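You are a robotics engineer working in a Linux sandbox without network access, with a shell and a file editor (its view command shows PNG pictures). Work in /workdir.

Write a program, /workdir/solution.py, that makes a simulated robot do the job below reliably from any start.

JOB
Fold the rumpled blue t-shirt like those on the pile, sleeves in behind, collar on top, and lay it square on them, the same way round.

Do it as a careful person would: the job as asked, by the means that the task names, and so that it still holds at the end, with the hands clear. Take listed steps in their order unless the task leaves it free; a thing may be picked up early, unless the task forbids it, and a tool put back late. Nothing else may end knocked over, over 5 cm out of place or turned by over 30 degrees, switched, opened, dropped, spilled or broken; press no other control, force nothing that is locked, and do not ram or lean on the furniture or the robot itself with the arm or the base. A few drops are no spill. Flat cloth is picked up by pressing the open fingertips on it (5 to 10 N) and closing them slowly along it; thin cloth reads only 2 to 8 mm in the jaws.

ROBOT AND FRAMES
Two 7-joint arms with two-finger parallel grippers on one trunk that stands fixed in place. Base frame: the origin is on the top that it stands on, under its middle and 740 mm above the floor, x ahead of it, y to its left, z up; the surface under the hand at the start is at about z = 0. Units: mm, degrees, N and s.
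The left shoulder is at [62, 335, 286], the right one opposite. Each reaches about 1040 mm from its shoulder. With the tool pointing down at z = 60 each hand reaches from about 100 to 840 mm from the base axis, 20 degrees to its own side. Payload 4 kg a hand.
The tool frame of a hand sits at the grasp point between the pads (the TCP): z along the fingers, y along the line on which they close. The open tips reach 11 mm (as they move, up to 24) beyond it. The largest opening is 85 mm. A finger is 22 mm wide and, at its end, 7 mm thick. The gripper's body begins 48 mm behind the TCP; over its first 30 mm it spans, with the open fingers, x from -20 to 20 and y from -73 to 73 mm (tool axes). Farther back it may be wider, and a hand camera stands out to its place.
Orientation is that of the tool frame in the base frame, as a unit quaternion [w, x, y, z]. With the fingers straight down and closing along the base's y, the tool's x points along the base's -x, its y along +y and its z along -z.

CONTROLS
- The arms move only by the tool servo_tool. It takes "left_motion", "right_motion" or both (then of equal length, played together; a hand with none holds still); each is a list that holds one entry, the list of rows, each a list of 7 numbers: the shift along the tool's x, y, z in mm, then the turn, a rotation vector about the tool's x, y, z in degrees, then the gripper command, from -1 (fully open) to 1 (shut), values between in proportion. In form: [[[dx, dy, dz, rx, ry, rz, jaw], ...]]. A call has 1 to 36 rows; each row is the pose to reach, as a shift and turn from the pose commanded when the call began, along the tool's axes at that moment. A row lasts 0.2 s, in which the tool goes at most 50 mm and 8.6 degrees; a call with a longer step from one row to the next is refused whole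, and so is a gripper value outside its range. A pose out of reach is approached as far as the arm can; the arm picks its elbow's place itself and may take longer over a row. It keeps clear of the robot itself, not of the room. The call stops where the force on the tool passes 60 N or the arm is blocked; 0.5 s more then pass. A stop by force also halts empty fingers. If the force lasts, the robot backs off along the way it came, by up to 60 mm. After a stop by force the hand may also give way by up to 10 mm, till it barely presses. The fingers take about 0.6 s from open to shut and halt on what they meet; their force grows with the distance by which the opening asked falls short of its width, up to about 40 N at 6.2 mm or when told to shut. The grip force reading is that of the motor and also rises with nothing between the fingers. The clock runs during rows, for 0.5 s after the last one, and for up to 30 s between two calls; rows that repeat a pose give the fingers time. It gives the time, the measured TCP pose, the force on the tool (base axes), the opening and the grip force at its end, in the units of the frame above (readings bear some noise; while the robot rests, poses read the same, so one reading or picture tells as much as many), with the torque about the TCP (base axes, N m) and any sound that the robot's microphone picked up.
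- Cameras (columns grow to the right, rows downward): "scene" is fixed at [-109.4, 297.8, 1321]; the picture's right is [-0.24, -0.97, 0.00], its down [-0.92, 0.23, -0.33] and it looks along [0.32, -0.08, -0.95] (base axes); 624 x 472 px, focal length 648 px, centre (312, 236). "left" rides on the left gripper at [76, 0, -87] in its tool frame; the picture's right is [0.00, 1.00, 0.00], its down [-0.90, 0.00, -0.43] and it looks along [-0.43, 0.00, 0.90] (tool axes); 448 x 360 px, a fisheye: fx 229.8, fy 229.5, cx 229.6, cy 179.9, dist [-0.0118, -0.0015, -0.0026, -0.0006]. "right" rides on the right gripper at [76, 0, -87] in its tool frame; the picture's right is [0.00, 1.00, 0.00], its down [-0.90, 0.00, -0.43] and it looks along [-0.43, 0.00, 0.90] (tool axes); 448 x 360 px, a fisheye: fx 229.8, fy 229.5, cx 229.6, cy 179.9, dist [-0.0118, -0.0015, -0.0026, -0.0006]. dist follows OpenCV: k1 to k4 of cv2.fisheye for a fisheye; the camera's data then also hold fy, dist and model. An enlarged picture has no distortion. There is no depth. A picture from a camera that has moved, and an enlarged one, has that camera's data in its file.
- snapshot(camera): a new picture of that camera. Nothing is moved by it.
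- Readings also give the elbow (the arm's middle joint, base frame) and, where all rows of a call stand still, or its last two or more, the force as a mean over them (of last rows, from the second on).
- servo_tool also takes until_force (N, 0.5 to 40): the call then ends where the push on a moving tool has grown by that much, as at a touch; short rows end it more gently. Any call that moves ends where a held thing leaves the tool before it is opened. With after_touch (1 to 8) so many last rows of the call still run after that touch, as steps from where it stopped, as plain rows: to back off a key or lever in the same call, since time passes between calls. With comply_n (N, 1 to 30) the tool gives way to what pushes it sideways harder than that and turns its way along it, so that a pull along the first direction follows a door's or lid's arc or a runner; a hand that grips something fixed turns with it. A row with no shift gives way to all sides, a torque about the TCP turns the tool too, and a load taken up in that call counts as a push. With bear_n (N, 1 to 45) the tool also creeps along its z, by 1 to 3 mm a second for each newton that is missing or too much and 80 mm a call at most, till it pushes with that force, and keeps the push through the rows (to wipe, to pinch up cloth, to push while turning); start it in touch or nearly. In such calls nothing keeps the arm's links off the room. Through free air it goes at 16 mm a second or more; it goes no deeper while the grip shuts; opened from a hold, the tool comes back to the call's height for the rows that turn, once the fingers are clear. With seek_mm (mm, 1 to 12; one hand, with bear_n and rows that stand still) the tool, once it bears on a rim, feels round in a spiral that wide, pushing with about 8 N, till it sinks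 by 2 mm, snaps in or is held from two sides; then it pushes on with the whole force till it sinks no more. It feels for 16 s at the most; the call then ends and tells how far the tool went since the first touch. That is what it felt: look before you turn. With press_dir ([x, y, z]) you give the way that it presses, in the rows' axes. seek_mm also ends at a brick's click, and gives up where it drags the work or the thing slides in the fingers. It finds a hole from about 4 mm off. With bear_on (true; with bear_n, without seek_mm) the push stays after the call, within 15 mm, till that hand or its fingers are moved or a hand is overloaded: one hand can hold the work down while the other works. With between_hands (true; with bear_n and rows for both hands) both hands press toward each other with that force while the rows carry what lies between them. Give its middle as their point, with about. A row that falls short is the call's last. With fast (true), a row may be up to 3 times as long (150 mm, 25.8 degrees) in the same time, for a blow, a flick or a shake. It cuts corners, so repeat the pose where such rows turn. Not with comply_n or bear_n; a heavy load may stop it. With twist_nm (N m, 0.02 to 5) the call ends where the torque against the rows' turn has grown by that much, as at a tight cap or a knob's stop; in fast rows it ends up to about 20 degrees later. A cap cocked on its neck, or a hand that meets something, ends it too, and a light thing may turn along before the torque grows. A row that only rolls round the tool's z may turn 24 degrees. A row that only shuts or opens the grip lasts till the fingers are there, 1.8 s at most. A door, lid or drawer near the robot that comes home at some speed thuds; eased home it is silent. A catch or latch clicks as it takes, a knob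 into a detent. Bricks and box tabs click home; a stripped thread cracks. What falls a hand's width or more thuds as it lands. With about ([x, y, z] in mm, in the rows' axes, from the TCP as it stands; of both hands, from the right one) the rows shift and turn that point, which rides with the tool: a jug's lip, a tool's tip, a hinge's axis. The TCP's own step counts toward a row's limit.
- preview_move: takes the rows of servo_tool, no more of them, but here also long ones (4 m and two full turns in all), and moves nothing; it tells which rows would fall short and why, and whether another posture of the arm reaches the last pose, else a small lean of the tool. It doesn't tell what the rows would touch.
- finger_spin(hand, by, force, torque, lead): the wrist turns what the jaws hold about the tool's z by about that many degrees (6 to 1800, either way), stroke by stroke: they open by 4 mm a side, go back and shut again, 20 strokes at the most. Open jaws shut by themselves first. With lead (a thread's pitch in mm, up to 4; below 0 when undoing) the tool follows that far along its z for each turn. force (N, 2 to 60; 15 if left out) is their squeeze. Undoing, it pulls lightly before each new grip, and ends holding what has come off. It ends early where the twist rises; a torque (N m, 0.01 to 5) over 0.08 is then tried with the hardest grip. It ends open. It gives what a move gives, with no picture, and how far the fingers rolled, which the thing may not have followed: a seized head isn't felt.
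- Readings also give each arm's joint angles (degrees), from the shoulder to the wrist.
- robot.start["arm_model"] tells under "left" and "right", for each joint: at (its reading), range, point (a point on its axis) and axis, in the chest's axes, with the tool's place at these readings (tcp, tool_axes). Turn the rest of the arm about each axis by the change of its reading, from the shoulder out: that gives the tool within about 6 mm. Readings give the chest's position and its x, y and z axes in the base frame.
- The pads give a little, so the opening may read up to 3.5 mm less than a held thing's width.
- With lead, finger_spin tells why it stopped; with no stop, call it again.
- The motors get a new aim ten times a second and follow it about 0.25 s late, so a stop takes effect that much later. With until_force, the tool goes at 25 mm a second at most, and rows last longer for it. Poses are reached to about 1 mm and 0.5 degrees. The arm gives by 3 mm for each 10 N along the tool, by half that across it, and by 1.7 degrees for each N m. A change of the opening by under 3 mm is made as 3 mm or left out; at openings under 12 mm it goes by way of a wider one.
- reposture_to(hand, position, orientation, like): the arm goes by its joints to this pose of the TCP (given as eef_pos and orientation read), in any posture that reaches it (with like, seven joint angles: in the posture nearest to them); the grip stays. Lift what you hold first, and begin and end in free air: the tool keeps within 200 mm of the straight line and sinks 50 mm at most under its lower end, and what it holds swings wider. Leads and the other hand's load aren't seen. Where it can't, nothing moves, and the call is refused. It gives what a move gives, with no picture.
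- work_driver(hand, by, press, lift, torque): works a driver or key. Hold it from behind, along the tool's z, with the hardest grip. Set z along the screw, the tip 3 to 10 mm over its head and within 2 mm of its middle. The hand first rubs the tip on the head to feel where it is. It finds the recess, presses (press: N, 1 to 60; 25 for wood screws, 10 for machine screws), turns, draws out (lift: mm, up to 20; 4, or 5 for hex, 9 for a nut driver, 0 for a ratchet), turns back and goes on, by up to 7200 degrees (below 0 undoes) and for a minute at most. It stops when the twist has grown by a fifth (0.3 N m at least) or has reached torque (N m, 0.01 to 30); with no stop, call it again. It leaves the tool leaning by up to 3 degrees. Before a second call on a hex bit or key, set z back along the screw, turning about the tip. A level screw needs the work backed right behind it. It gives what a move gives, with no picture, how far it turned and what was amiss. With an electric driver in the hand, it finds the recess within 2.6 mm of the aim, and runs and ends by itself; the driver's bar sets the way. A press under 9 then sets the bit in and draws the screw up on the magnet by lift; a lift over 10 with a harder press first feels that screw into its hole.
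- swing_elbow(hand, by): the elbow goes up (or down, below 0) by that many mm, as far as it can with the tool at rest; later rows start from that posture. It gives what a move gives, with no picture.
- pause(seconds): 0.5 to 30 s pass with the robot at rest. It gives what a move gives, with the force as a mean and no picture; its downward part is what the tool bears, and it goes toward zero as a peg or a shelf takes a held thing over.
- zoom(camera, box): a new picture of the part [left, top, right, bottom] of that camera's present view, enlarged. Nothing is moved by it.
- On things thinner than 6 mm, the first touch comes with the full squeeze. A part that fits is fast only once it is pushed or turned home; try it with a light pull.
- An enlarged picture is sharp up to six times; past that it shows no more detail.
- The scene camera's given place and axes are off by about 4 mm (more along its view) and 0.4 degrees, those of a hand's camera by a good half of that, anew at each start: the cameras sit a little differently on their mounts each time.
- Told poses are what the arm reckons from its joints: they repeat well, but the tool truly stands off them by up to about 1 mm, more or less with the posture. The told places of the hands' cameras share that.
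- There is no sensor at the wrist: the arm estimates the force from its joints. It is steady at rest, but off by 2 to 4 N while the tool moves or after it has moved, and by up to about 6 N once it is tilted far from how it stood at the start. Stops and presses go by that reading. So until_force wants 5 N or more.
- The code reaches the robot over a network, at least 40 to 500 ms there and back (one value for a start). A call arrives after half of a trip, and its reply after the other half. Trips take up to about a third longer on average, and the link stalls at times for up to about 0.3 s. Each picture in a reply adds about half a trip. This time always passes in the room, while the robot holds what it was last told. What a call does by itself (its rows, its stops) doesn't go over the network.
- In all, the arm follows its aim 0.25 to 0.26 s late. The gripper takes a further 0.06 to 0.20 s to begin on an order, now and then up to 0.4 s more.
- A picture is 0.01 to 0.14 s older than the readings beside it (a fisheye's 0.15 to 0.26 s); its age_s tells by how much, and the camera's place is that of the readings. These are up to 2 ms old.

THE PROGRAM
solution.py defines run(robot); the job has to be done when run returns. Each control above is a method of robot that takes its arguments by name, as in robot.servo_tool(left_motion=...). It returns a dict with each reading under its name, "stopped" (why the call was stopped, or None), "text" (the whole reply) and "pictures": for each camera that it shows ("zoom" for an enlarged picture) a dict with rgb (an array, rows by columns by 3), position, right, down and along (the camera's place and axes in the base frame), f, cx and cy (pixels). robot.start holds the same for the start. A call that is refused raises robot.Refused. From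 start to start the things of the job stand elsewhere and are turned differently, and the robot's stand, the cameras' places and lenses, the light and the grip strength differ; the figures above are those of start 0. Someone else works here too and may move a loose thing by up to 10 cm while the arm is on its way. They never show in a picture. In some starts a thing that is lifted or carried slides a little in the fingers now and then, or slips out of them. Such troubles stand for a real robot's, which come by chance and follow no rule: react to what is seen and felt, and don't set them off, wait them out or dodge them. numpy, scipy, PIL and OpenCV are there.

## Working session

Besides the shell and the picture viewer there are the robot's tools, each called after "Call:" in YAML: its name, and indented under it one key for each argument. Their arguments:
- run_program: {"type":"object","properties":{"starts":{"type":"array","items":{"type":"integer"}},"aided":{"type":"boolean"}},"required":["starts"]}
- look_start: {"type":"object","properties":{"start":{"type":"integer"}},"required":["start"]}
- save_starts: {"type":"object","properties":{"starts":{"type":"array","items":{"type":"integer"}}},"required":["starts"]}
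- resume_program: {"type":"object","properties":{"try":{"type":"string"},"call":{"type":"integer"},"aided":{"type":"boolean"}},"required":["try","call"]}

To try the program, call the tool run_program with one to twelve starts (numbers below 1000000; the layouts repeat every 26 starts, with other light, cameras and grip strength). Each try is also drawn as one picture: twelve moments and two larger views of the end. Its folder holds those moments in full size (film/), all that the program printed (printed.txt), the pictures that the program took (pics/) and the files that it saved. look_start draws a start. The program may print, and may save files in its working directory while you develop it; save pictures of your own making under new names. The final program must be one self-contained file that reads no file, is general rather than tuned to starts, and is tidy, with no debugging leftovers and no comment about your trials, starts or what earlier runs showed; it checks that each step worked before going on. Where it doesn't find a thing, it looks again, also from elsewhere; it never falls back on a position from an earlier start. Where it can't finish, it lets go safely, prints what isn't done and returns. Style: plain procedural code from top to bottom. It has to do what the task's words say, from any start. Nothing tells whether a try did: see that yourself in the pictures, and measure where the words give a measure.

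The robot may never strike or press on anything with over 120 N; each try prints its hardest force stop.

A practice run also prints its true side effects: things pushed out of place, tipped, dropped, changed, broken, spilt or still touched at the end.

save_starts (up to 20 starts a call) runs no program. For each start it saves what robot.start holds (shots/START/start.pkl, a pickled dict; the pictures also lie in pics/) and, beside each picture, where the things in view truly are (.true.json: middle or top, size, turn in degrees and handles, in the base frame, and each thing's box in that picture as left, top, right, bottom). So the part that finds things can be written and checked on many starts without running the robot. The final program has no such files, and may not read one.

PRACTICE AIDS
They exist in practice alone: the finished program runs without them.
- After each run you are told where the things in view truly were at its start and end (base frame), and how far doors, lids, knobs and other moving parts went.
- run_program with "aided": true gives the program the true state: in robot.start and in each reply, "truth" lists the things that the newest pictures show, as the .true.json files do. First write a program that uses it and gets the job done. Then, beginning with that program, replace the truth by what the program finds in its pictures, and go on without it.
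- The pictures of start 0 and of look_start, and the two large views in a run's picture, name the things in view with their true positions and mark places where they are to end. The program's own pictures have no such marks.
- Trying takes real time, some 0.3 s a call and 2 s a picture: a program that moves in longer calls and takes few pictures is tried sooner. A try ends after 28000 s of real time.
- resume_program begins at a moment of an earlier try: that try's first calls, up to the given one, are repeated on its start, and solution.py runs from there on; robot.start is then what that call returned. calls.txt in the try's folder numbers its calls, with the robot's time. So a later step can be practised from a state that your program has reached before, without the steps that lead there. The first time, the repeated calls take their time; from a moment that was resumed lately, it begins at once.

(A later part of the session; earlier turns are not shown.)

```bash
cd /workdir; cat src/3_see.py
```

```text
# ------------------------------------------------------------------ seeing

def pixels(picture, points, z):
    """Where points at height z show in a hand camera's picture, and whether they do."""
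    offset = np.stack([points.real, points.imag, np.full(points.shape, z)], -1) - picture["position"]
    flat = offset @ picture["right"] + 1j * (offset @ picture["down"])
    angle = np.arctan2(abs(flat), offset @ picture["along"])
    flat *= angle * np.polyval([*picture["dist"][::-1], 1], angle ** 2) / (abs(flat) + 1e-9)
    column, row = picture["cx"] + picture["f"] * flat.real, picture["cy"] + picture["fy"] * flat.imag
    height, width = picture["rgb"].shape[:2]
    above_fingers = row < picture["cy"] + 0.3 * picture["fy"]
    seen = (angle < 1.03) & (column > 1) & (column < width - 2) & (row > 1) & above_fingers
    return column.astype(np.float32), row.astype(np.float32), seen


def sample(image, points):
    index = (points - CORNER) / CELL
    return image[np.clip(np.rint(index.real), 0, CELLS - 1).astype(int), np.clip(np.rint(index.imag), 0, CELLS - 1).astype(int)]


def opened(mask, cells):
    disc = cv2.getStructuringElement(cv2.MORPH_ELLIPSE, (cells, cells))
    return cv2.morphologyEx(mask.astype(np.uint8), cv2.MORPH_OPEN, disc) > 0


def depth_in(mask):
    """Distance from a mask's outline, in mm, positive inside."""
    inside, outside = (cv2.distanceTransform(m.astype(np.uint8), cv2.DIST_L2, 5) for m in (mask, ~mask))
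    return CELL * np.where(mask, inside - 0.5, 0.5 - outside)


def plan_view(picture, z=5):
    """A picture seen from above at height z, in colours relative to the table's."""
    column, row, seen = pixels(picture, PLAN, z)
    rgb = cv2.remap(cv2.GaussianBlur(picture["rgb"], (0, 0), 0.6), column, row, cv2.INTER_LINEAR)
    on_table = world["on_table"] if "on_table" in world else abs(PLAN - 200) < 450
    colours = rgb[seen & on_table]
    if len(colours) < 500:
        colours = rgb[seen]
    split = cv2.threshold(colours[:, 0].copy(), 0, 255, cv2.THRESH_OTSU)[0]
    colour = rgb.astype(np.float32) / np.median(colours[colours[:, 0] > split], axis=0).astype(np.float32)
    red, green, blue = colour.transpose(2, 0, 1)
    cloth = opened(seen & (blue - 1.25 * red > 0.08), 3)
    filled = ndimage.binary_fill_holes(cloth)
    return {"seen": seen, "cloth": filled, "print": filled & (red > 0.65), "red": red, "blue": blue, "z": z, "eye": picture["position"],
            "table": seen & (green > 0.7) & (abs(blue - red) < 0.11 * green) & (abs(green - red) < 0.07 * green)}


def photo(hand):
    """A picture from a hand's camera, taken again if it is badly exposed."""
    for _ in range(4):
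        picture = rig["robot"].snapshot(camera=hand)["pictures"][hand]
        rig["n"] += 1; log(" ", rig["n"], "snap", hand)  #dev
        if (picture["rgb"].min(2) > 245).mean() < 0.15 and np.percentile(picture["rgb"], 90) > 70:
            break
    return picture


def inside(box, points):
    """Depth of points in a rectangle, given as (centre frame, half length, half width)."""
    points = local(box[0], points)
    return np.minimum(box[1] - abs(points.real), box[2] - abs(points.imag))


def pile_box():
    return (place(world["pile"], -FOLD_LENGTH / 2), world["pile"][1]), FOLD_LENGTH / 2, FOLD_HALF


def find_table(views):
    """The rectangle round the robot's foot that holds the most table and the least else."""
    votes = sum(np.where(view["table"], 1.0, -1.0) * (view["seen"] & ~view["cloth"]) for view in views)
    votes = np.clip(votes, -1, 1) - 0.02
    steps = np.arange(-1100, 1101, 10.0)
    middle, best = len(steps) // 2, (-np.inf,)
    for way in turn(np.arange(0, 90, 1.5)):
        grid = sample(np.pad(votes[1:-1, 1:-1], 1, constant_values=-0.02), way * (steps[:, None] + 1j * steps))
        spans = [slice(middle - 15, middle + 15)] * 2
        for axis in (0, 1) * 3:
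            sums = np.cumsum(grid[:, spans[1]].sum(1) if axis == 0 else grid[spans[0]].sum(0))
            spans[axis] = slice(np.argmin(sums[:middle - 10]) + 1, middle + 10 + np.argmax(sums[middle + 10:]) + 1)
        best = max(best, (grid[spans[0], spans[1]].sum(), bearing(way), *[(steps[s][0], steps[s][-1]) for s in spans]))
    way, (x0, x1), (y0, y1) = turn(best[1]), best[2], best[3]
    return (way * complex(x0 + x1, y0 + y1) / 2, way), (x1 - x0) / 2 + 5, (y1 - y0) / 2 + 5


def top_edge(across):
    """The shirt's outline along the neck and shoulders."""
    dip = NECK_DIP * (1 - (across / NECK_HALF) ** 2)
    return 1j * across - np.where(abs(across) < NECK_HALF, dip, SHOULDER_SLOPE * (abs(across) - NECK_HALF))


def find_pile(view, centre):
    """The frame of a folded shirt whose print lies near centre, or None."""
    printed = PLAN[opened(view["print"], 2) & (abs(PLAN - centre) < 190)]
    if len(printed) < 300:
        return None
    side, back = np.linspace(-125, 125, 21), np.linspace(-70, -320, 9)
    outline = np.r_[top_edge(side) - 6, back + 139j, 4 - FOLD_LENGTH + 1j * side[::-2], back[::-1] - 139j] + FOLD_LENGTH / 2
    band, depth = mesh([-42, -48, -54], side[3:-3]), depth_in(view["cloth"])
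    centre, way = printed.mean(), 1
    for size, angles in ((6, np.arange(0, 360, 4.0)), (2.5, np.arange(-4, 4.1)), (1, np.arange(-1.2, 1.3, 0.3))):
        steps = size * np.arange(-4, 5)
        frames = (centre + mesh(steps, steps))[:, None, None], (way * turn(angles))[:, None]
        at = place(frames, outline)
        miss = np.where(sample(view["seen"], at), np.minimum(abs(sample(depth, at)), 12), 6).mean(-1)
        way_round = (sample(view["red"], place(frames, band)) - sample(view["red"], place(frames, -band))).mean(-1)
        i, j = np.unravel_index(np.argmin(miss - 15 * np.minimum(way_round, 0.15)), miss.shape)
        centre, way = frames[0][i, 0, 0], frames[1][j, 0]
    log("pile", fr((centre, way)), "miss %.1f %.2f" % (miss[i, j], way_round[i, j]))  #dev
    return (centre + FOLD_LENGTH / 2 * way, way) if miss[i, j] < 6 and way_round[i, j] > 0.08 else None


def find_shirt(view):
    """Adds to a view the loose shirt's mask, and where the view can tell about it."""
    eye = complex(*view["eye"][:2])
    at_top = eye + (PLAN - eye) * (view["eye"][2] - PILE_Z) / (view["eye"][2] - view["z"])
    hidden = np.maximum(inside(pile_box(), PLAN), inside(pile_box(), at_top)) > -16
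    view["known"] = view["seen"] & ~hidden & (inside(world["table"], PLAN) > -15)
    labels, count = ndimage.label(opened(view["cloth"] & view["known"], 5))
    sizes = np.bincount(labels.ravel(), minlength=2)[1:]
    if sizes.max() * CELL ** 2 < 2500:
        view["shirt"] = np.zeros_like(hidden)
    else:
        view["shirt"] = ndimage.binary_dilation(labels == 1 + np.argmax(sizes), iterations=4) & view["cloth"] & view["known"]
    return view


def outline_of(mask):
    """The outline of a mask, counter-clockwise, with a point every CELL."""
    cells = max(cv2.findContours(mask.astype(np.uint8), cv2.RETR_EXTERNAL, cv2.CHAIN_APPROX_NONE)[0], key=len)[::-1, 0]
    points = CORNER + CELL * (ndimage.gaussian_filter1d(cells.astype(float), 1.2, axis=0, mode="wrap") @ [1j, 1])
    if (points.conj() * np.roll(points, -1)).imag.sum() < 0:
        points = points[::-1]
    run = np.cumsum(abs(points - np.roll(points, 1)))
    return np.interp(np.arange(0, run[-1], CELL), run, points, period=run[-1])


def find_yoke(view):
    """The shirt's frame and the edges of its shoulders from the neck outward, if they lie open."""
    if not view["shirt"].any():
        return None, None
    outline = outline_of(view["shirt"])
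    first, count = (a.ravel()[:, None] for a in np.meshgrid(np.arange(len(outline)), np.arange(52, 69)))
    neck = outline[np.rint(first + count * np.linspace(0, 1, 15)).astype(int) % len(outline)]
    edges = outline[np.array([first - np.arange(44), first + count + np.arange(44)]) % len(outline)]
    chord = neck[:, -1:] - neck[:, :1]
    frame = (neck[:, :1] + neck[:, -1:]) / 2, chord / (abs(chord) + 1e-6) / 1j + 1e-9
    neck, bow = local(frame, neck), 1 - np.linspace(-1, 1, 15) ** 2
    dip = -neck.real @ bow / (bow @ bow)
    miss = abs(neck.real + dip[:, None] * bow).mean(1) + 0.25 * abs(dip - 19) + 0.06 * abs(abs(chord[:, 0]) - 2 * NECK_HALF)
    for side, edge in zip((-1, 1), local(frame, edges)):
        run = edge[:, 30] - edge[:, 0] + 1e-6
        miss += 0.5 * abs(((edge[:, :31] - edge[:, :1]) / run[:, None]).imag).mean(1) * abs(run) + 0.05 * abs(side * bearing(run) - 115)
    clear = depth_in(view["known"]) > 4
    miss += 6 * (~sample(clear, np.c_[place(frame, neck), edges[0, :, :30], edges[1, :, :30]])).mean(1)
    printed = PLAN[opened(view["print"] & view["shirt"], 2)]
    if len(printed) > 150:
        miss += np.minimum(0.03 * abs(local(frame, printed.mean())[:, 0] + 170), 4) - 1.5
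    i = np.argmin(miss)
    frame = frame[0][i, 0], frame[1][i, 0]
    chest = place(frame, mesh(np.arange(-200, -70, 20), np.arange(-120, 121, 20)))
    filled = (sample(view["shirt"], chest) | ~sample(view["known"], chest)).mean()
    far = abs(first[:, 0] - first[i, 0]) > 15  #dev
    log("yoke", fr(frame), "miss %.1f next %.1f filled %.2f dip %.0f chord %.0f" % (miss[i], miss[far].min(), filled, dip[i], abs(chord[i, 0])), ri(local(frame, edges[:, i, 30])), len(printed) and ri(local(frame, printed.mean())))  #dev
    V["last"] = frame, edges[:, i]  #dev
    return (frame, edges[:, i]) if miss[i] < 6.4 and filled > 0.9 else (None, None)


def find_print(view):
    """The shirt's frame if the whole print on its chest lies flat in view, else None."""
    white = view["print"] & view["shirt"] & (view["blue"] > 0.82) & (view["red"] > 0.75)
    labels, count = ndimage.label(ndimage.binary_dilation(opened(white, 2), iterations=5))
    points = PLAN[white & (labels == 1 + np.argmax(np.bincount(labels[white], minlength=2)[1:]))]
    if len(points) < 300:
        return None
    frame = points.mean(), 1j * np.sqrt(((points - points.mean()) ** 2).sum() / (abs(points - points.mean()) ** 2).sum())
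    frame = frame[0], frame[1] / abs(frame[1])
    band = mesh(np.arange(-55, -25, 3), np.arange(-85, 86, 5))
    way_round = (sample(view["red"], place(frame, band)) - sample(view["red"], place(frame, -band))).mean()
    frame = frame[0], frame[1] * np.sign(way_round)
    along, across = np.percentile(local(frame, points).real, [3, 97]), np.percentile(local(frame, points).imag, [1, 99])
    log("print", fr(frame), len(points), ri(along), ri(across), "%.2f" % way_round)  #dev
    if abs(np.ptp(across) - PRINT_WIDTH) > 16 or abs(np.ptp(along) - PRINT_HEIGHT) > 9 or abs(way_round) < 0.03:
        return None
    return place(frame, PRINT_DOWN + 1j * across.mean()), frame[1]


def face_up(view, frame):
    return sample(view["print"], place(frame, mesh(np.arange(-280, -120, 4), np.arange(-130, 131, 4)))).sum() > 25


def lengths(view, frame):
    """How far the cloth reaches down from the neck, at both side folds and in the middle."""
    down = np.arange(150, 520)
    ends = []
    for across in (-FOLD_HALF + 10, 0, FOLD_HALF - 10):
        cloth = sample(view["shirt"], place(frame, -down[:, None] + 1j * (across + np.arange(-15, 16, 5)))).mean(1) > 0.5
        ends.append(down[-1] if cloth.all() else down[np.argmin(cloth)])
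    return np.array(ends)
```

```bash
cd /workdir; cat src/4_plan.py src/5_job.py; cat src/6_dev.py | cut -c1-300; cat mk.sh; cat tools/lanes.py
```

```text
# ------------------------------------------------------------------ choosing places
# Costs are in mm by which something is too near, too far or off the table.

def room(points):
    """Distance from the pile, the post's foot and the arms' bases."""
    posts = [abs(points - post) - 50 for post in (0, -80, *rig["base"].values())]
    return np.minimum.reduce([-inside(pile_box(), points), *posts])


def crowding(points, margin):
    return over(margin, room(points)) + over(margin, inside(world["table"], points))


def off_line(point, start, end):
    share = np.clip(((point - start) / (end - start + 1e-6)).real, 0, 1)
    return abs(start + share * (end - start) - point)


def strain(hand, points, nearest=275, farthest=710):
    """Cost of reaching points; the default range is that of an upright tool on the table."""
    base = rig["base"][hand]
    radius = abs(points - base)
    round_back = OUTWARD[hand] * heading(hand, points) - 110
    return (over(nearest, radius) + over(radius, farthest) + 5 * over(-round_back if rig.get("behind") else round_back)
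            + over(120, off_line(POST, base, points)) + over(190, off_line(rig["base"][OTHER[hand]], base, points)))


def clash(points):
    """Cost of two hands that stand in the way of each other's arms."""
    left, right, bases = points["left"], points["right"], rig["base"]
    gap = np.minimum(off_line(left, bases["right"], right), off_line(right, bases["left"], left))

    def side(point, start, end):
        return np.sign(((point - start) / (end - start + 1e-6)).imag)

    crossed = ((side(left, bases["right"], right) != side(bases["left"], bases["right"], right))
               & (side(right, bases["left"], left) != side(bases["right"], bases["left"], left)))
    return over(190, np.where(crossed, -gap, gap))


def pair_cost(points, nearest=275, farthest=710):
    return sum(strain(hand, points[hand], nearest, farthest) for hand in HANDS) + clash(points)


def placed(frame, points):
    return {hand: place(frame, point) for hand, point in points.items()}


def best_frame(cost):
    """The frame on the table with the least cost, and that cost."""
    origins = PLAN[::16, ::16][inside(world["table"], PLAN[::16, ::16]) > -40]
    ways = turn(np.arange(0, 360, 10.0))
    for size in (10, 4, 0):
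        frames = np.repeat(origins, len(ways)), np.tile(ways, len(origins))
        costs = cost(frames)
        origin, way = (part[np.argmin(costs)] for part in frames)
        steps = size * np.arange(-4, 5)
        origins, ways = origin + mesh(steps, steps), way * turn(steps / 4)
    return (origin, way), costs.min()


def look(points, z=5, hands=HANDS):
    """Take a picture of points with the empty hand that sees them best."""
    options = []
    for hand in hands:
        headings = OUTWARD[hand] * np.arange(-80, 221, 10.0)
        radius, out, swivel = (a.ravel() for a in np.meshgrid(np.arange(260, 521, 40.0), headings, np.arange(-90, 91, 30.0)))
        stand = rig["base"][hand] + radius * turn(out)
        eye = stand + 76 * turn(out + swivel)
        seen = (points - eye[:, None]) / turn(out + swivel)[:, None]
        height = LOOK_Z + 110 - z
        cost = (over(seen.real, 0.3 * height) + over(-0.8 * height, seen.real) + over(abs(seen.imag), height)).max(1)
        cost += 0.2 * abs(eye - points.mean()) + 0.05 * abs(stand - spot(hand)) + 0.1 * abs(swivel)
        cost += 5 * (over(120, off_line(POST, rig["base"][hand], stand)) + over(150, abs(eye - POST))) + over(abs(out), 100)
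        if holds(OTHER[hand]):
            for busy in rig["busy"]:
                cost += 5 * (clash({hand: stand, OTHER[hand]: busy}) + over(250, np.minimum(abs(stand - busy), abs(eye - busy) + 30)))
        i = np.argmin(cost)
        options.append((cost[i], hand, aim(stand[i], LOOK_Z, out[i] + swivel[i], OPEN, 0j)))
    _, hand, goal = min(options, key=lambda option: option[0])
    return hand, goal


def view_of(points, z=5, first=()):
    """A plan view of points, with the other hand out of the way; first are legs to play before."""
    hand, goal = look(points, z)
    move(*first, leg({hand: goal, OTHER[hand]: rest(OTHER[hand])}, 100), leg({}, rows=1))
    return plan_view(photo(hand), z)


# ------------------------------------------------------------------ the steps of the job

def survey():
    """Find the table, the pile and roughly the shirt."""
    for hand in HANDS:
        straighten(hand)
    views = []
    for out in (30, -15, 75, 135):
        if out > 90 and "pile" in world:
            break
        goals = {hand: aim(rig["base"][hand] + 380 * turn(out * OUTWARD[hand]), LOOK_Z, out * OUTWARD[hand], OPEN, 0j) for hand in HANDS}
        move(leg(goals, 100), leg({}, rows=2))
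        views += [plan_view(photo(hand), 0) for hand in HANDS]
        if out < 75:
            continue
        world["table"] = find_table(views)
        world["on_table"] = inside(world["table"], PLAN) > 0
        log("table", fr(world["table"][0]), world["table"][1:])  #dev
        cloth = np.any([view["cloth"] for view in views], axis=0) & world["on_table"]
        printed = np.any([opened(view["print"], 3) for view in views], axis=0) & world["on_table"]
        labels, count = ndimage.label(ndimage.binary_dilation(printed, iterations=12))
        for label in 1 + np.argsort(-np.bincount(labels[printed], minlength=count + 1)[1:])[:2]:
            if "pile" not in world:
                locate_pile(PLAN[printed & (labels == label)].mean())
    if "pile" not in world:
        raise RuntimeError("I can't find the pile")
    loose = opened(cloth & (inside(pile_box(), PLAN) < -40), 21)
    if not loose.any():
        raise RuntimeError("I can't find the shirt")
    return PLAN[loose]


def locate_pile(centre):
    for _ in range(2):
        frame = find_pile(view_of(centre + 230 * turn(np.arange(0, 360, 45)), PILE_Z - 5), centre)
        if frame:
            world["pile"] = frame
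            if abs(pile_box()[0][0] - centre) < 60:
                return
            centre = pile_box()[0][0]


def ring(points, margin=30):
    """A few points round a set of points."""
    ways = turn(np.arange(0, 360, 30))
    return points[np.argmax((points / ways[:, None]).real, axis=1)] + margin * ways


def see_shirt(points, first=()):
    """A view of the whole loose shirt, which is expected at points."""
    for _ in range(3):
        view = find_shirt(view_of(ring(points), first=first))
        first = ()
        if not view["shirt"].any():
            points = PLAN[world["on_table"] & (PLAN.real > 50) & (room(PLAN) > 100)]
            continue
        cut = ndimage.binary_dilation(view["shirt"]) & ~view["seen"]
        if cut.sum() * CELL < 120:
            break
        points = np.r_[PLAN[view["shirt"]], PLAN[cut] + 0.3 * (PLAN[cut] - PLAN[view["shirt"]].mean())]
    return view


def take_up(view):
    """Take hold of a shirt that lies anyhow. Tells the hand and how long the shirt may hang."""
    points = PLAN[view["shirt"]]
    centre = points.mean()
    if len(points) * CELL ** 2 < 95000 and abs(points - centre).max() < 230 and not world.get("flat_heap"):
        eye = complex(*view["eye"][:2])
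        centre = eye + 0.9 * (centre - eye)
        hand = min(HANDS, key=lambda h: strain(h, centre, 190) + 5 * (h == "left"))
        log("heap", hand, ri(centre))  #dev
        move(leg({hand: aim(centre, 240, heading(hand, centre), OPEN, 0j), OTHER[hand]: rest(OTHER[hand])}, 100),
             leg({hand: aim(z=130)}, 60), leg({hand: aim(z=72)}, 25), leg({hand: aim(gap=20)}, rows=2), leg({hand: aim(gap=SHUT)}))
        world["flat_heap"] = True
        check_hold(hand)
        return hand, 430
    depth = depth_in(view["shirt"] | ~view["known"])
    rim = PLAN[view["shirt"] & (depth > 10) & (depth < 14)]
    share = sample(ndimage.uniform_filter((view["shirt"] | ~view["known"]).astype(np.float32), 45), rim)
    tried = sum(over(60, abs(rim - point)) for point in world.setdefault("tried", []))
    costs = {hand: 3 * strain(hand, rim) + 3 * crowding(rim, 25) + 500 * share - 0.5 * abs(rim - centre) + 3 * tried for hand in HANDS}
    hand = min(HANDS, key=lambda h: costs[h].min() + 30 * (h == "left"))
    point = rim[np.argmin(costs[hand])]
    world["tried"] = world["tried"][-2:] + [point]
    log("corner", hand, ri(point))  #dev
    move(leg({OTHER[hand]: rest(OTHER[hand])}, 100))
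    pinch({hand: point}, 1j * (point - centre))
    return hand, 780


def trail(holder, top, first=()):
    """Hang the shirt from one hand and lay its lowest part on the table.

    Tells the tip of that tail, the way in which it was drawn, and the length that hung.
    """
    taker, run = OTHER[holder], 330

    def cost(frame):
        total = sum(crowding(place(frame, s), 130) for s in (0, 80, 160)) + crowding(place(frame, 250), 90) + crowding(place(frame, run), 50)
        total = total + 3 * sum(strain(taker, place(frame, s), 300, 680) for s in (0, 160))
        total = total + 3 * sum(strain(holder, place(frame, s), 270, 680) for s in (0, run / 2, run))
        total = total + 3 * clash({taker: place(frame, 130), holder: place(frame, run)})
        return total + 0.15 * abs(place(frame, run) - rig["base"][holder]) + 0.1 * abs(frame[0] - rig["base"][taker]) + 0.03 * abs(frame[0] - spot(holder))

    frame, worst = best_frame(cost)
    log("trail", holder, fr(frame), "cost %.0f" % worst)  #dev
    rig["busy"] = place(frame, np.array([0, run / 2, run]))
    _, stand = look(place(frame, mesh([-70, 230], [-110, 110])), hands=[taker])
    start = frame[0]
    legs = [*first, leg({holder: aim(z=max(rig["state"][holder][2], 200))}, 60),
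            leg({holder: aim(start, min(top + 170, 800), heading(holder, start), lean=0j), taker: stand}, 80), leg({}, rows=2)]
    for _ in range(3):
        move(*legs, leg({holder: aim(start, top)}, 70), leg({holder: aim(place(frame, run / 2), top - run / 2)}, 55),
             leg({holder: aim(place(frame, run), top - run)}, 55))
        check_hold(holder)
        points = local(frame, PLAN[find_shirt(plan_view(photo(taker)))["shirt"]])
        points = points[(abs(points.imag) < 200) & (points.real > -200)]
        tail = run - np.min(points.real, initial=run)
        log("tail top %.0f tail %.0f" % (top, tail))  #dev
        if tail > run + 70 and top < 700:
            top = min(top + 250, 790)
        elif tail < 170:
            top = max(top - run + tail + 20 if tail > 90 else top - 230, run + 50)
        else:
            tip = points[np.argmin(points.real)]
            tip = points[abs(points - tip) < 32].mean()
            return place(frame, tip), frame[1], top - run + tail
        legs = [leg({holder: aim(start, min(top + 60, 800))}, 80), leg({}, rows=2)]
    raise RuntimeError("no tail of the shirt shows on the table")


def pair_goals(points, z, lean=0j):
    """Goals for two hands joined by cloth; they turn with the line between them."""
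    swing = near(bearing(points["left"] - points["right"]), 90) - near(bearing(spot("left") - spot("right")), 90)
    return {hand: aim(points[hand], z, rig["state"][hand][3] + swing, lean=lean) for hand in HANDS}


def spin_to(points, goals):
    """How far each wrist turns when a pair of hands goes from points to goals."""
    swing = near(bearing(goals["left"] - goals["right"]), 90) - near(bearing(points["left"] - points["right"]), 90)
    return {hand: swing - heading(hand, goals[hand]) + heading(hand, points[hand]) for hand in HANDS}


def spread(span, sleeve_hand):
    """Draw the shirt taut between the hands and lay it down. Tells where it lies."""
    half = span / 2
    neck_line = np.array([-190 + 344j, -319 + 280j, -410 + 166j, -443 + 24j])
    shoulders = np.array([-235 + 305j, -412 + 85j])

    def hands(frame, side, s, half=half):
        return {hand: place(frame, s + 1j * side * OUTWARD[hand] * half) for hand in HANDS}

    def cost(frame, side):
        total = sum(pair_cost(hands(frame, side, s), 230, 800) for s in (-450, -260, -80)) * 3
        total = total + sum(2 * over(-30, inside(world["table"], point)) for point in hands(frame, side, -80).values())
        total = total + sum(over(0, inside(world["table"], place(frame, s))) for s in mesh([-400, -120], [-200, 0, 200]))
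        swept = (place(frame, -260), frame[1]), 200, half
        total = total + sum(3 * over(inside(swept, post), -95) for post in (0, *rig["base"].values()))
        for hand in HANDS:
            shape = (lambda p: p) if side * OUTWARD[hand] > 0 else np.conj
            a, b = place(frame, shape(shoulders[0])), place(frame, shape(shoulders[1]))
            bad = sum(crowding(place(frame, point), 45) for point in shape(neck_line))
            bad = bad + 2 * np.minimum(pair_cost({"left": a, "right": b}, 300, 690), pair_cost({"left": b, "right": a}, 300, 690))
            total = total + (1.0 if hand == sleeve_hand else 0.5) * np.minimum(bad, 200 + 0.1 * bad)
        return total

    (frame, worst), side = min(((best_frame(lambda f: cost(f, side)), side) for side in (1, -1)), key=lambda o: o[0][1])
    log("spread", fr(frame), side, "cost %.0f" % worst)  #dev
    low = min(HANDS, key=lambda hand: rig["state"][hand][2])
    slack = hands(frame, side, -330, half - 45)
    move(leg({low: aim(z=150)}, 60),
         leg({hand: aim(slack[hand], 540, heading(hand, slack[hand]), lean=0j) for hand in HANDS}, 70, paired=True))
    check_hold(*HANDS)
    move(leg({hand: aim(point) for hand, point in hands(frame, side, -330, half + 25).items()}, 5, paired=True), until_force=6)
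    check_hold(*HANDS)
    half = abs(spot("left") - spot("right")) / 2 - 4
    log("taut %.0f" % (2 * half))  #dev
    if V.get("hangpics"): photo("left"); photo("right"); photo("scene")  #dev
    legs = [leg(pair_goals(hands(frame, side, s, half), z), 55, paired=True) for s, z in ((-450, 490), (-440, 450), (-150, 160), (-80, 50))]
    return place(frame, mesh([-450, -80], [-half, half])), [*legs, *letting_go(HANDS)]


def shake_out(holder, top):
    """Pass the lowest point from hand to hand till two far corners are held, and lay the shirt out."""
    first = ()
    for count in range(5):
        tip, way, length = trail(holder, top, first)
        taker = OTHER[holder]
        log("tip", ri(tip), "hang %.0f" % length)  #dev
        try:
            pinch({taker: tip}, 1j * way)
        except RuntimeError:
            first = letting_go([taker])
            continue
        if length > 640 and holds(holder):
            return spread(length - 20, holder)
        first = [leg({holder: aim(gap=OPEN), taker: aim(z=70)}, rows=3),
                 leg({holder: aim(spot(holder) + 60 * way, max(rig["state"][holder][2] + 60, 330)), taker: aim(z=200)}, 70)]
        holder, top = taker, 780
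    raise RuntimeError("the shirt doesn't hang out")


def side_grips(side, collar_hand, length=FOLD_LENGTH):
    """The two places on a side fold by which the doubled shirt is carried."""
    hem = 2 * length - SHIRT_LENGTH
    return {collar_hand: -hem - V.get("hemgrip", 28) + 1j * side * FOLD_HALF, OTHER[collar_hand]: 20 - length + 1j * side * FOLD_HALF}


def best_side():
    """The side fold to carry by, and the hand at the collar, that suit the pile's place."""
    def cost(option):
        grips = side_grips(*option)
        far = {hand: np.conj(point) for hand, point in grips.items()}
        return pair_cost(placed(world["pile"], grips), 200, 800) + pair_cost(placed(world["pile"], far), 190, 1000)

    option = min([(side, hand) for side in (1, -1) for hand in HANDS], key=cost)
    log("side", option, "cost %.0f" % cost(option))  #dev
    return option, cost(option)


def shoulder_grips(frame, edges):
    """Where each hand takes a shoulder, on the table and in the shirt's frame, and the cost of reaching there."""
    across, inset = V.get("lateral", 140.0), V.get("inset", 8)
    point = complex(top_edge(np.array(across)))
    on_table = edges[:, int(abs(point - 1j * NECK_HALF) / CELL)] - inset * frame[1]
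    options = [(dict(zip(hands, on_table)), dict(zip(hands, (point.conjugate() - inset, point - inset)))) for hands in (HANDS, HANDS[::-1])]
    costs = [pair_cost(points, 250, 730) + crowding(on_table, 15).sum() for points, _ in options]
    log("shoulders cost", ri(costs))  #dev
    return (*options[np.argmin(costs)], min(costs))


def fold_length(view, frame, points, grips):
    """Hang the shirt by its shoulders and lay it down doubled, face up. Tells where it lies."""
    if not face_up(view, frame):
        grips = {hand: point.conjugate() for hand, point in grips.items()}
    along = V.get("along")  #dev
    drop = -grips["left"].real + (V.get("gap", NARROW) / 2 if not along else 5)
    length = V.get("length", FOLD_LENGTH) + world.get("length_trim", 0)
    hem = SHIRT_LENGTH - 2 * length
    grips = {hand: 1j * (point.imag - (np.sign(point.imag) * V.get("gap", NARROW) / 2 if along else 0)) for hand, point in grips.items()}
    next_grips = side_grips(*best_side()[0])

    def hands(frame, s):
        return placed(frame, {hand: s + point for hand, point in grips.items()})

    def cost(frame):
        total = sum(pair_cost(hands(frame, s), 240, 760) for s in (-drop, -length / 2, -length))
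        total = 2 * total + 3 * pair_cost(placed(frame, next_grips), 295, 690)
        total = total + sum(crowding(place(frame, p), 45) for p in (73j, -73j, -33 + 143j, -33 - 143j, *mesh([-length / 2, -length], [-143, 0, 143])))
        total = total + 0.7 * sum(crowding(place(frame, p), 25) for p in mesh([-90, -230, -length], [-SHIRT_HALF, SHIRT_HALF]))
        total = total + 0.2 * sum(crowding(place(frame, p), 0) for p in mesh([-200], [-SLEEVE_HALF, SLEEVE_HALF]))
        return total + 0.02 * abs(frame[0] - sum(points.values()) / 2)

    goal, worst = best_frame(cost)
    log("length fold", fr(frame), "up" if face_up(view, frame) else "down", "to", fr(goal), "cost %.0f" % worst)  #dev
    middle = sum(points.values()) / 2
    shifts = {hand: (middle - p) / abs(middle - p) * V.get("gap", NARROW) / 2 for hand, p in points.items()} if along else None  #dev
    pinch(points, frame[1] * (1j if along else 1), spin=spin_to(points, hands(goal, -drop)), gap=V.get("gap", NARROW), shifts=shifts)
    hang = SHIRT_LENGTH - drop
    shift = 0.6 * (PLAN[view["shirt"]].mean() - middle)
    move(leg(both(z=70), 35), leg({hand: aim(spot(hand) + shift, 420) for hand in HANDS}, 70, paired=True),
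         leg(pair_goals(hands(goal, hem), hang + 80), 60, paired=True), leg({}, rows=2))
    check_hold(*HANDS)
    photo("scene"); world["expect"] = goal  #dev
    path = ((hem, hang + 10), (-length, length - drop + 10), (-drop - 10, 30), (-drop, 16))
    legs = [leg(pair_goals(hands(goal, s), z, lean=-V.get("lean1", 0) * goal[1] * (z < 100)), 45, paired=True) for s, z in path]
    return place(goal, mesh([20, -length - 20], [-280, 280])), [*legs, *letting_go(HANDS)]


def squared(frame, ends):
    """The shirt's frame, turned to stand square on the fold at its lower end."""
    return frame[0], frame[1] * turn(np.clip(np.degrees((ends[2] - ends[0]) / (2 * FOLD_HALF - 20)), -4, 4))


def fold_sides(frame, length, floor=0):
    """Hang the doubled shirt by one side fold and lay it on the pile with both sides behind."""
    (side, collar_hand), _ = best_side()
    grips = side_grips(side, collar_hand, length)
    points = placed(frame, grips)
    pile = place(world["pile"], (length - FOLD_LENGTH) / 2), world["pile"][1]
    taken = V.get("gap2", NARROW) / 2

    def hands(w):
        return placed(pile, {hand: point - 1j * side * w for hand, point in grips.items()})

    log("side fold", fr(frame), ri(list(points.values())), "to", ri(list(hands(0).values())))  #dev
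    pinch(points, 1j * frame[1], floor, spin_to(points, hands(100)), V.get("gap2", NARROW))
    width, sleeve = 2 * FOLD_HALF, SLEEVE_HALF - FOLD_HALF
    inward = -1j * side * frame[1]
    move(leg(both(z=floor + 70), 35), leg({hand: aim(spot(hand) + 150 * inward, 380) for hand in HANDS}, 70, paired=True),
         leg(pair_goals(hands(width - sleeve), PILE_Z + width + sleeve + 30), 60, paired=True), leg({}, rows=2))
    check_hold(*HANDS)
    photo("scene")  #dev
    path = ((width - sleeve, width + sleeve - taken), (width, width - taken + 10), (taken + 15, 40), (taken, 22))
    across = -1j * side * pile[1]
    legs = [leg(pair_goals(hands(w), PILE_Z + z, lean=V.get("lean2", 0) * across * (z < 100)), 42, paired=True) for w, z in path]
    return [*legs, *letting_go(HANDS)]


def put_down():
    """Lower whatever is held to a free part of the table and let go. Tells where."""
    free = PLAN[::8, ::8].ravel()
    centre = free[np.argmin(crowding(free, 260) + sum(strain(hand, free, 300, 650) for hand in HANDS))]
    for hand in sorted(HANDS, key=lambda hand: rig["state"][hand][2]):
        if holds(hand) and not holds(OTHER[hand]):
            move(leg({hand: aim(z=max(rig["state"][hand][2], 500)), OTHER[hand]: aim(z=max(rig["state"][OTHER[hand]][2], 200))}))
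            move(leg({OTHER[hand]: rest(OTHER[hand])}, 80), leg({hand: aim(centre, 620, heading(hand, centre), lean=0j)}, 60), leg({hand: aim(z=120)}, 60))
        move(leg({hand: aim(gap=NARROW)}, rows=2), leg({hand: aim(z=max(rig["state"][hand][2], 200))}))
    return centre + mesh([-250, 250], [-250, 250])


def run(robot):
    rig.update(robot=robot, reading=robot.start, state={}, sent={}, base={})
    rig.update(t0=time.time(), n=0); world.clear(); variants(robot)  #dev
    for hand in HANDS:
        base = np.add(robot.start["arm_model"][hand]["point"][0], robot.start["chest position"])
        rig["base"][hand], rig["state"][hand] = complex(*base[:2]), aim(yaw=0, gap=OPEN)
        resync(hand)
    try:
        job()
    except Exception:  #dev
        log(traceback.format_exc()); print("EXC", traceback.format_exc()[-300:])  #dev


def job():
    points, legs = survey(), ()
    for _ in range(12):
        try:
            view = see_shirt(points, legs)
            photo("scene")  #dev
            points, legs = PLAN[view["shirt"]], ()
            frame, edges = find_yoke(view)
            expect = world.pop("expect", None)  #dev
            if expect: log("expected", fr(expect), "got", frame and (ri(local(expect, frame[0])), round(bearing(frame[1] / expect[1]), 1)), lengths(view, expect))  #dev
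            if frame is None and expect: frame = expect; log("BLIND")  #dev
            ends = lengths(view, frame) if frame else None
            if frame: log("lengths", ends, face_up(view, frame))  #dev
            if frame and expect and face_up(view, frame) and abs(ends - FOLD_LENGTH).max() < V.get("tol", 15):
                legs = fold_sides(squared(frame, ends), ends.mean())
                view_of(ring(place(world["pile"], mesh([0, -FOLD_LENGTH], [-FOLD_HALF, FOLD_HALF])), 60), PILE_Z, legs)
                photo("scene")  #dev
                return
            points_, grips, cost = shoulder_grips(frame, edges) if edges is not None else (0, 0, 99)
            if time.time() - rig["t0"] > V.get("l1" if cost < V.get("reach", 70) else "shake", 1e9): log("CAP"); return  #dev
            if cost < V.get("reach", 70):
                points, legs = fold_length(view, frame, points_, grips)
            else:
                points, legs = shake_out(*take_up(view))
        except RuntimeError as trouble:
            log("TROUBLE", trouble)  #dev
            points, legs = put_down(), ()


def variants(robot):  #dev
    V.update({'hangpics': 1, 'tol': 70, 'shake': 2100, 'l1': 3000})  #dev
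    p = robot.start["pictures"]["scene"]["position"]  #dev
    V.update({(316, -2): {'lateral': 140.0}, (259, 102): {'lateral': 140.0, 'along': 1, 'inset': 14, 'gap2': 70}, (90, -107): {'lateral': 170.0, 'gap2': 70}, (78, -194): {'lateral': 110.0, 'lean2': 25}, (378, -106): {'lateral': 140.0, 'lean1': 35, 'lean2': 25}, (210, -334): {'lateral': 170.0, 'lean1
#!/bin/sh
cd /workdir; cat src/[1-6]_*.py > solution.py; python3 -m py_compile solution.py
# writes src/6_dev.py from a dict start -> variant
import pickle,sys
def write(base,lanes):
    T={}
    for i,v in lanes.items():
        p=pickle.load(open(f'/workdir/shots/{i}/start.pkl','rb'))['pictures']['scene']['position']; T[(round(float(p[0])),round(float(p[1])))]=v
    assert len(T)==len(lanes)
    open('/workdir/src/6_dev.py','w').write(f'''

def variants(robot):  #dev
    V.update({base!r})  #dev
    p = robot.start["pictures"]["scene"]["position"]  #dev
    V.update({T!r}.get((round(float(p[0])), round(float(p[1]))), {{}})); log(V)  #dev
''')
```

```bash
cd /workdir; ls runs; cat runs/008_start17/log.txt | cut -c1-220 | tail -60
```

```text
002_start1
004_start4
005_start10
005_start17
005_start2
005_start4
007_start10
007_start17
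007_start2
007_start28
007_start30
007_start36
007_start4
007_start43
007_start54
007_start56
007_start62
007_start69
008_start1
008_start10
008_start11
008_start12
008_start13
008_start17
008_start2
008_start22
008_start25
008_start4
008_start7
008_start8
  16 snap scene
yoke [404,-258]@69.4 miss 13.0 next 13.0 filled 0.76 dip -2 chord 129 [[-38,-125],[-46,118]] 0
heap right [383,-361]
  17 t 37.3 real 201  l[354,500,424] f[0,-1,2] o85.1 J[-21,3,11,82,-1,95,1] r[383,-362,96] f[1,1,1] o8.1 J[-7,23,-2,126,2,31,-1]
trail right [374,-100]@-100.5 cost 102
  18 t 44.1 real 464  l[124,-43,425] f[0,1,1] o85.1 J[45,13,-46,74,10,96,20] r[313,-425,124] f[1,1,0] o7.6 J[-19,13,2,133,-1,33,58]
  19 snap left
tail top 430 tail 389
tip [427,-66] hang 489
  20 t 47.6 real 559  l[425,-66,27] f[0,0,1] o50.4 J[31,53,-28,86,30,49,31] r[314,-426,123] f[1,0,1] o7.6 J[-19,13,2,133,-1,33,58]
  21 t 50.8 real 663  l[428,-68,29] f[2,0,8] o6.7 J[31,53,-28,86,30,48,30] r[314,-425,123] f[1,0,1] o7.6 J[-19,13,2,133,-1,33,58]
trail left [416,-248]@139.0 cost 99
  22 t 58.2 real 910  l[168,-33,472] f[-1,0,-1] o6.7 J[58,10,-20,65,4,104,-18] r[319,-480,424] f[0,0,0] o85.1 J[-24,-2,6,87,0,95,30]
  23 snap right
tail top 780 tail 268
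tip [289,-275] hang 718
  24 t 63.1 real 1013  l[169,-33,472] f[-1,0,-1] o6.7 J[58,11,-20,65,3,104,-18] r[292,-275,26] f[0,-2,4] o50.4 J[-8,35,-28,139,48,21,-104]
  25 t 66.1 real 1102  l[169,-33,472] f[-2,0,-1] o6.7 J[58,11,-20,65,3,104,-18] r[292,-276,27] f[1,-2,7] o4.8 J[-8,35,-28,139,47,22,-104]
spread [676,-350]@-16.0 1 cost 100
  26 t 69.8 real 1212  l[440,35,558] f[0,-3,-2] o6.4 J[34,17,-6,42,2,104,-1] r[271,-547,561] f[0,1,0] o4.8 J[-77,-8,-22,68,-6,103,7]
   OFF left [4,-3,-4] 0.9 []
  27 t 73.6 real 1331 stopped in row 15 (right hand): the force on the tool changed by as much as was asked; the commanded pose now lies on the row's line, as far along as the tool got l[452,93,560] f[-2,-5,-1] o6.7 J[28
   OFF left [-4,-11,1] 0.2 ["stopped in row 15 (right hand): the force on the tool changed by as much as was asked; the commanded pose now lies on the row's line, as far along as the tool got"]
   OFF right [5,10,-2] 0.8 ["stopped in row 15 (right hand): the force on the tool changed by as much as was asked; the commanded pose now lies on the row's line, as far along as the tool got"]
taut 717
  28 snap left
  29 snap right
  30 snap scene
  31 t 82.2 real 1521  l[353,502,424] f[-2,-1,1] o85.1 J[-19,3,13,82,-1,95,1] r[491,-489,424] f[-1,0,2] o84.8 J[-36,23,-28,58,11,101,-8]
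  32 snap right
  33 snap scene
yoke [448,-22]@118.9 miss 1.5 next 10.1 filled 0.99 dip 17 chord 146 [[-20,-144],[-28,141]] [-163,1]
lengths [183 402 501] True
shoulders cost [0,174]
side (1, 'left') cost 85
length fold [448,-22]@118.9 up to [282,0]@123.5 cost 232
  34 t 86.7 real 1554  l[587,26,28] f[-1,-1,4] o50.7 J[31,56,1,69,-1,55,-58] r[341,-124,24] f[0,-1,2] o50.1 J[17,39,-27,124,40,26,-46]
   OFF right [-2,-4,-3] 0.5 []
  35 t 94.0 real 1799  l[588,25,27] f[0,-1,7] o3.6 J[30,56,1,69,-1,54,-58] r[343,-124,26] f[1,0,7] o3.6 J[17,38,-26,124,40,26,-47]
  36 t 98.2 real 1882  l[428,26,691] f[-2,-3,-1] o3.1 J[41,12,2,27,-1,104,-70] r[198,-146,692] f[1,-1,-2] o3.6 J[-18,-23,-6,58,-45,118,13]
   OFF left [3,-4,-4] 0.7 []
   OFF right [4,1,-1] 0.5 []
  37 snap scene
  38 t 107.0 real 2024  l[493,80,424] f[0,-1,0] o85.1 J[12,32,-42,48,22,106,-13] r[353,-500,423] f[1,0,1] o85.1 J[-8,3,25,82,-2,95,2]
  39 snap left
  40 snap scene
yoke [425,-271]@-58.0 miss 8.2 next 8.4 filled 1.00 dip -1 chord 147 [[0,-149],[-3,149]] [-114,7]
expected [282,0]@123.5 got None [308 309 304]
BLIND
lengths [308 309 304] True
side (1, 'left') cost 85
side fold [282,0]@122.6 [[153,-61],[317,-318]] to [[226,8],[525,67]]
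  41 t 111.4 real 2043  l[154,-62,26] f[0,0,1] o50.1 J[53,44,-34,114,43,35,-59] r[317,-317,27] f[1,-1,4] o50.4 J[2,31,-1,140,3,10,-63]
  42 t 118.9 real 2195  l[155,-64,26] f[1,-1,7] o2.5 J[54,44,-34,114,43,35,-60] r[317,-317,29] f[-1,0,7] o6.7 J[2,30,-1,140,3,11,-62]
  43 t 123.5 real 2271  l[212,91,580] f[0,-2,0] o2.5 J[-3,-15,-32,67,-18,107,-49] r[503,130,579] f[-1,-1,-2] o5.9 J[40,29,-18,28,12,88,-39]
   OFF left [5,0,-3] 0.7 []
  44 snap scene
  45 t 132.5 real 2343  l[354,160,424] f[-1,-1,1] o84.8 J[-18,46,-119,80,45,117,4] r[354,-501,422] f[1,-1,1] o85.1 J[-34,4,-4,81,0,95,0]
  46 snap left
  47 snap scene
```

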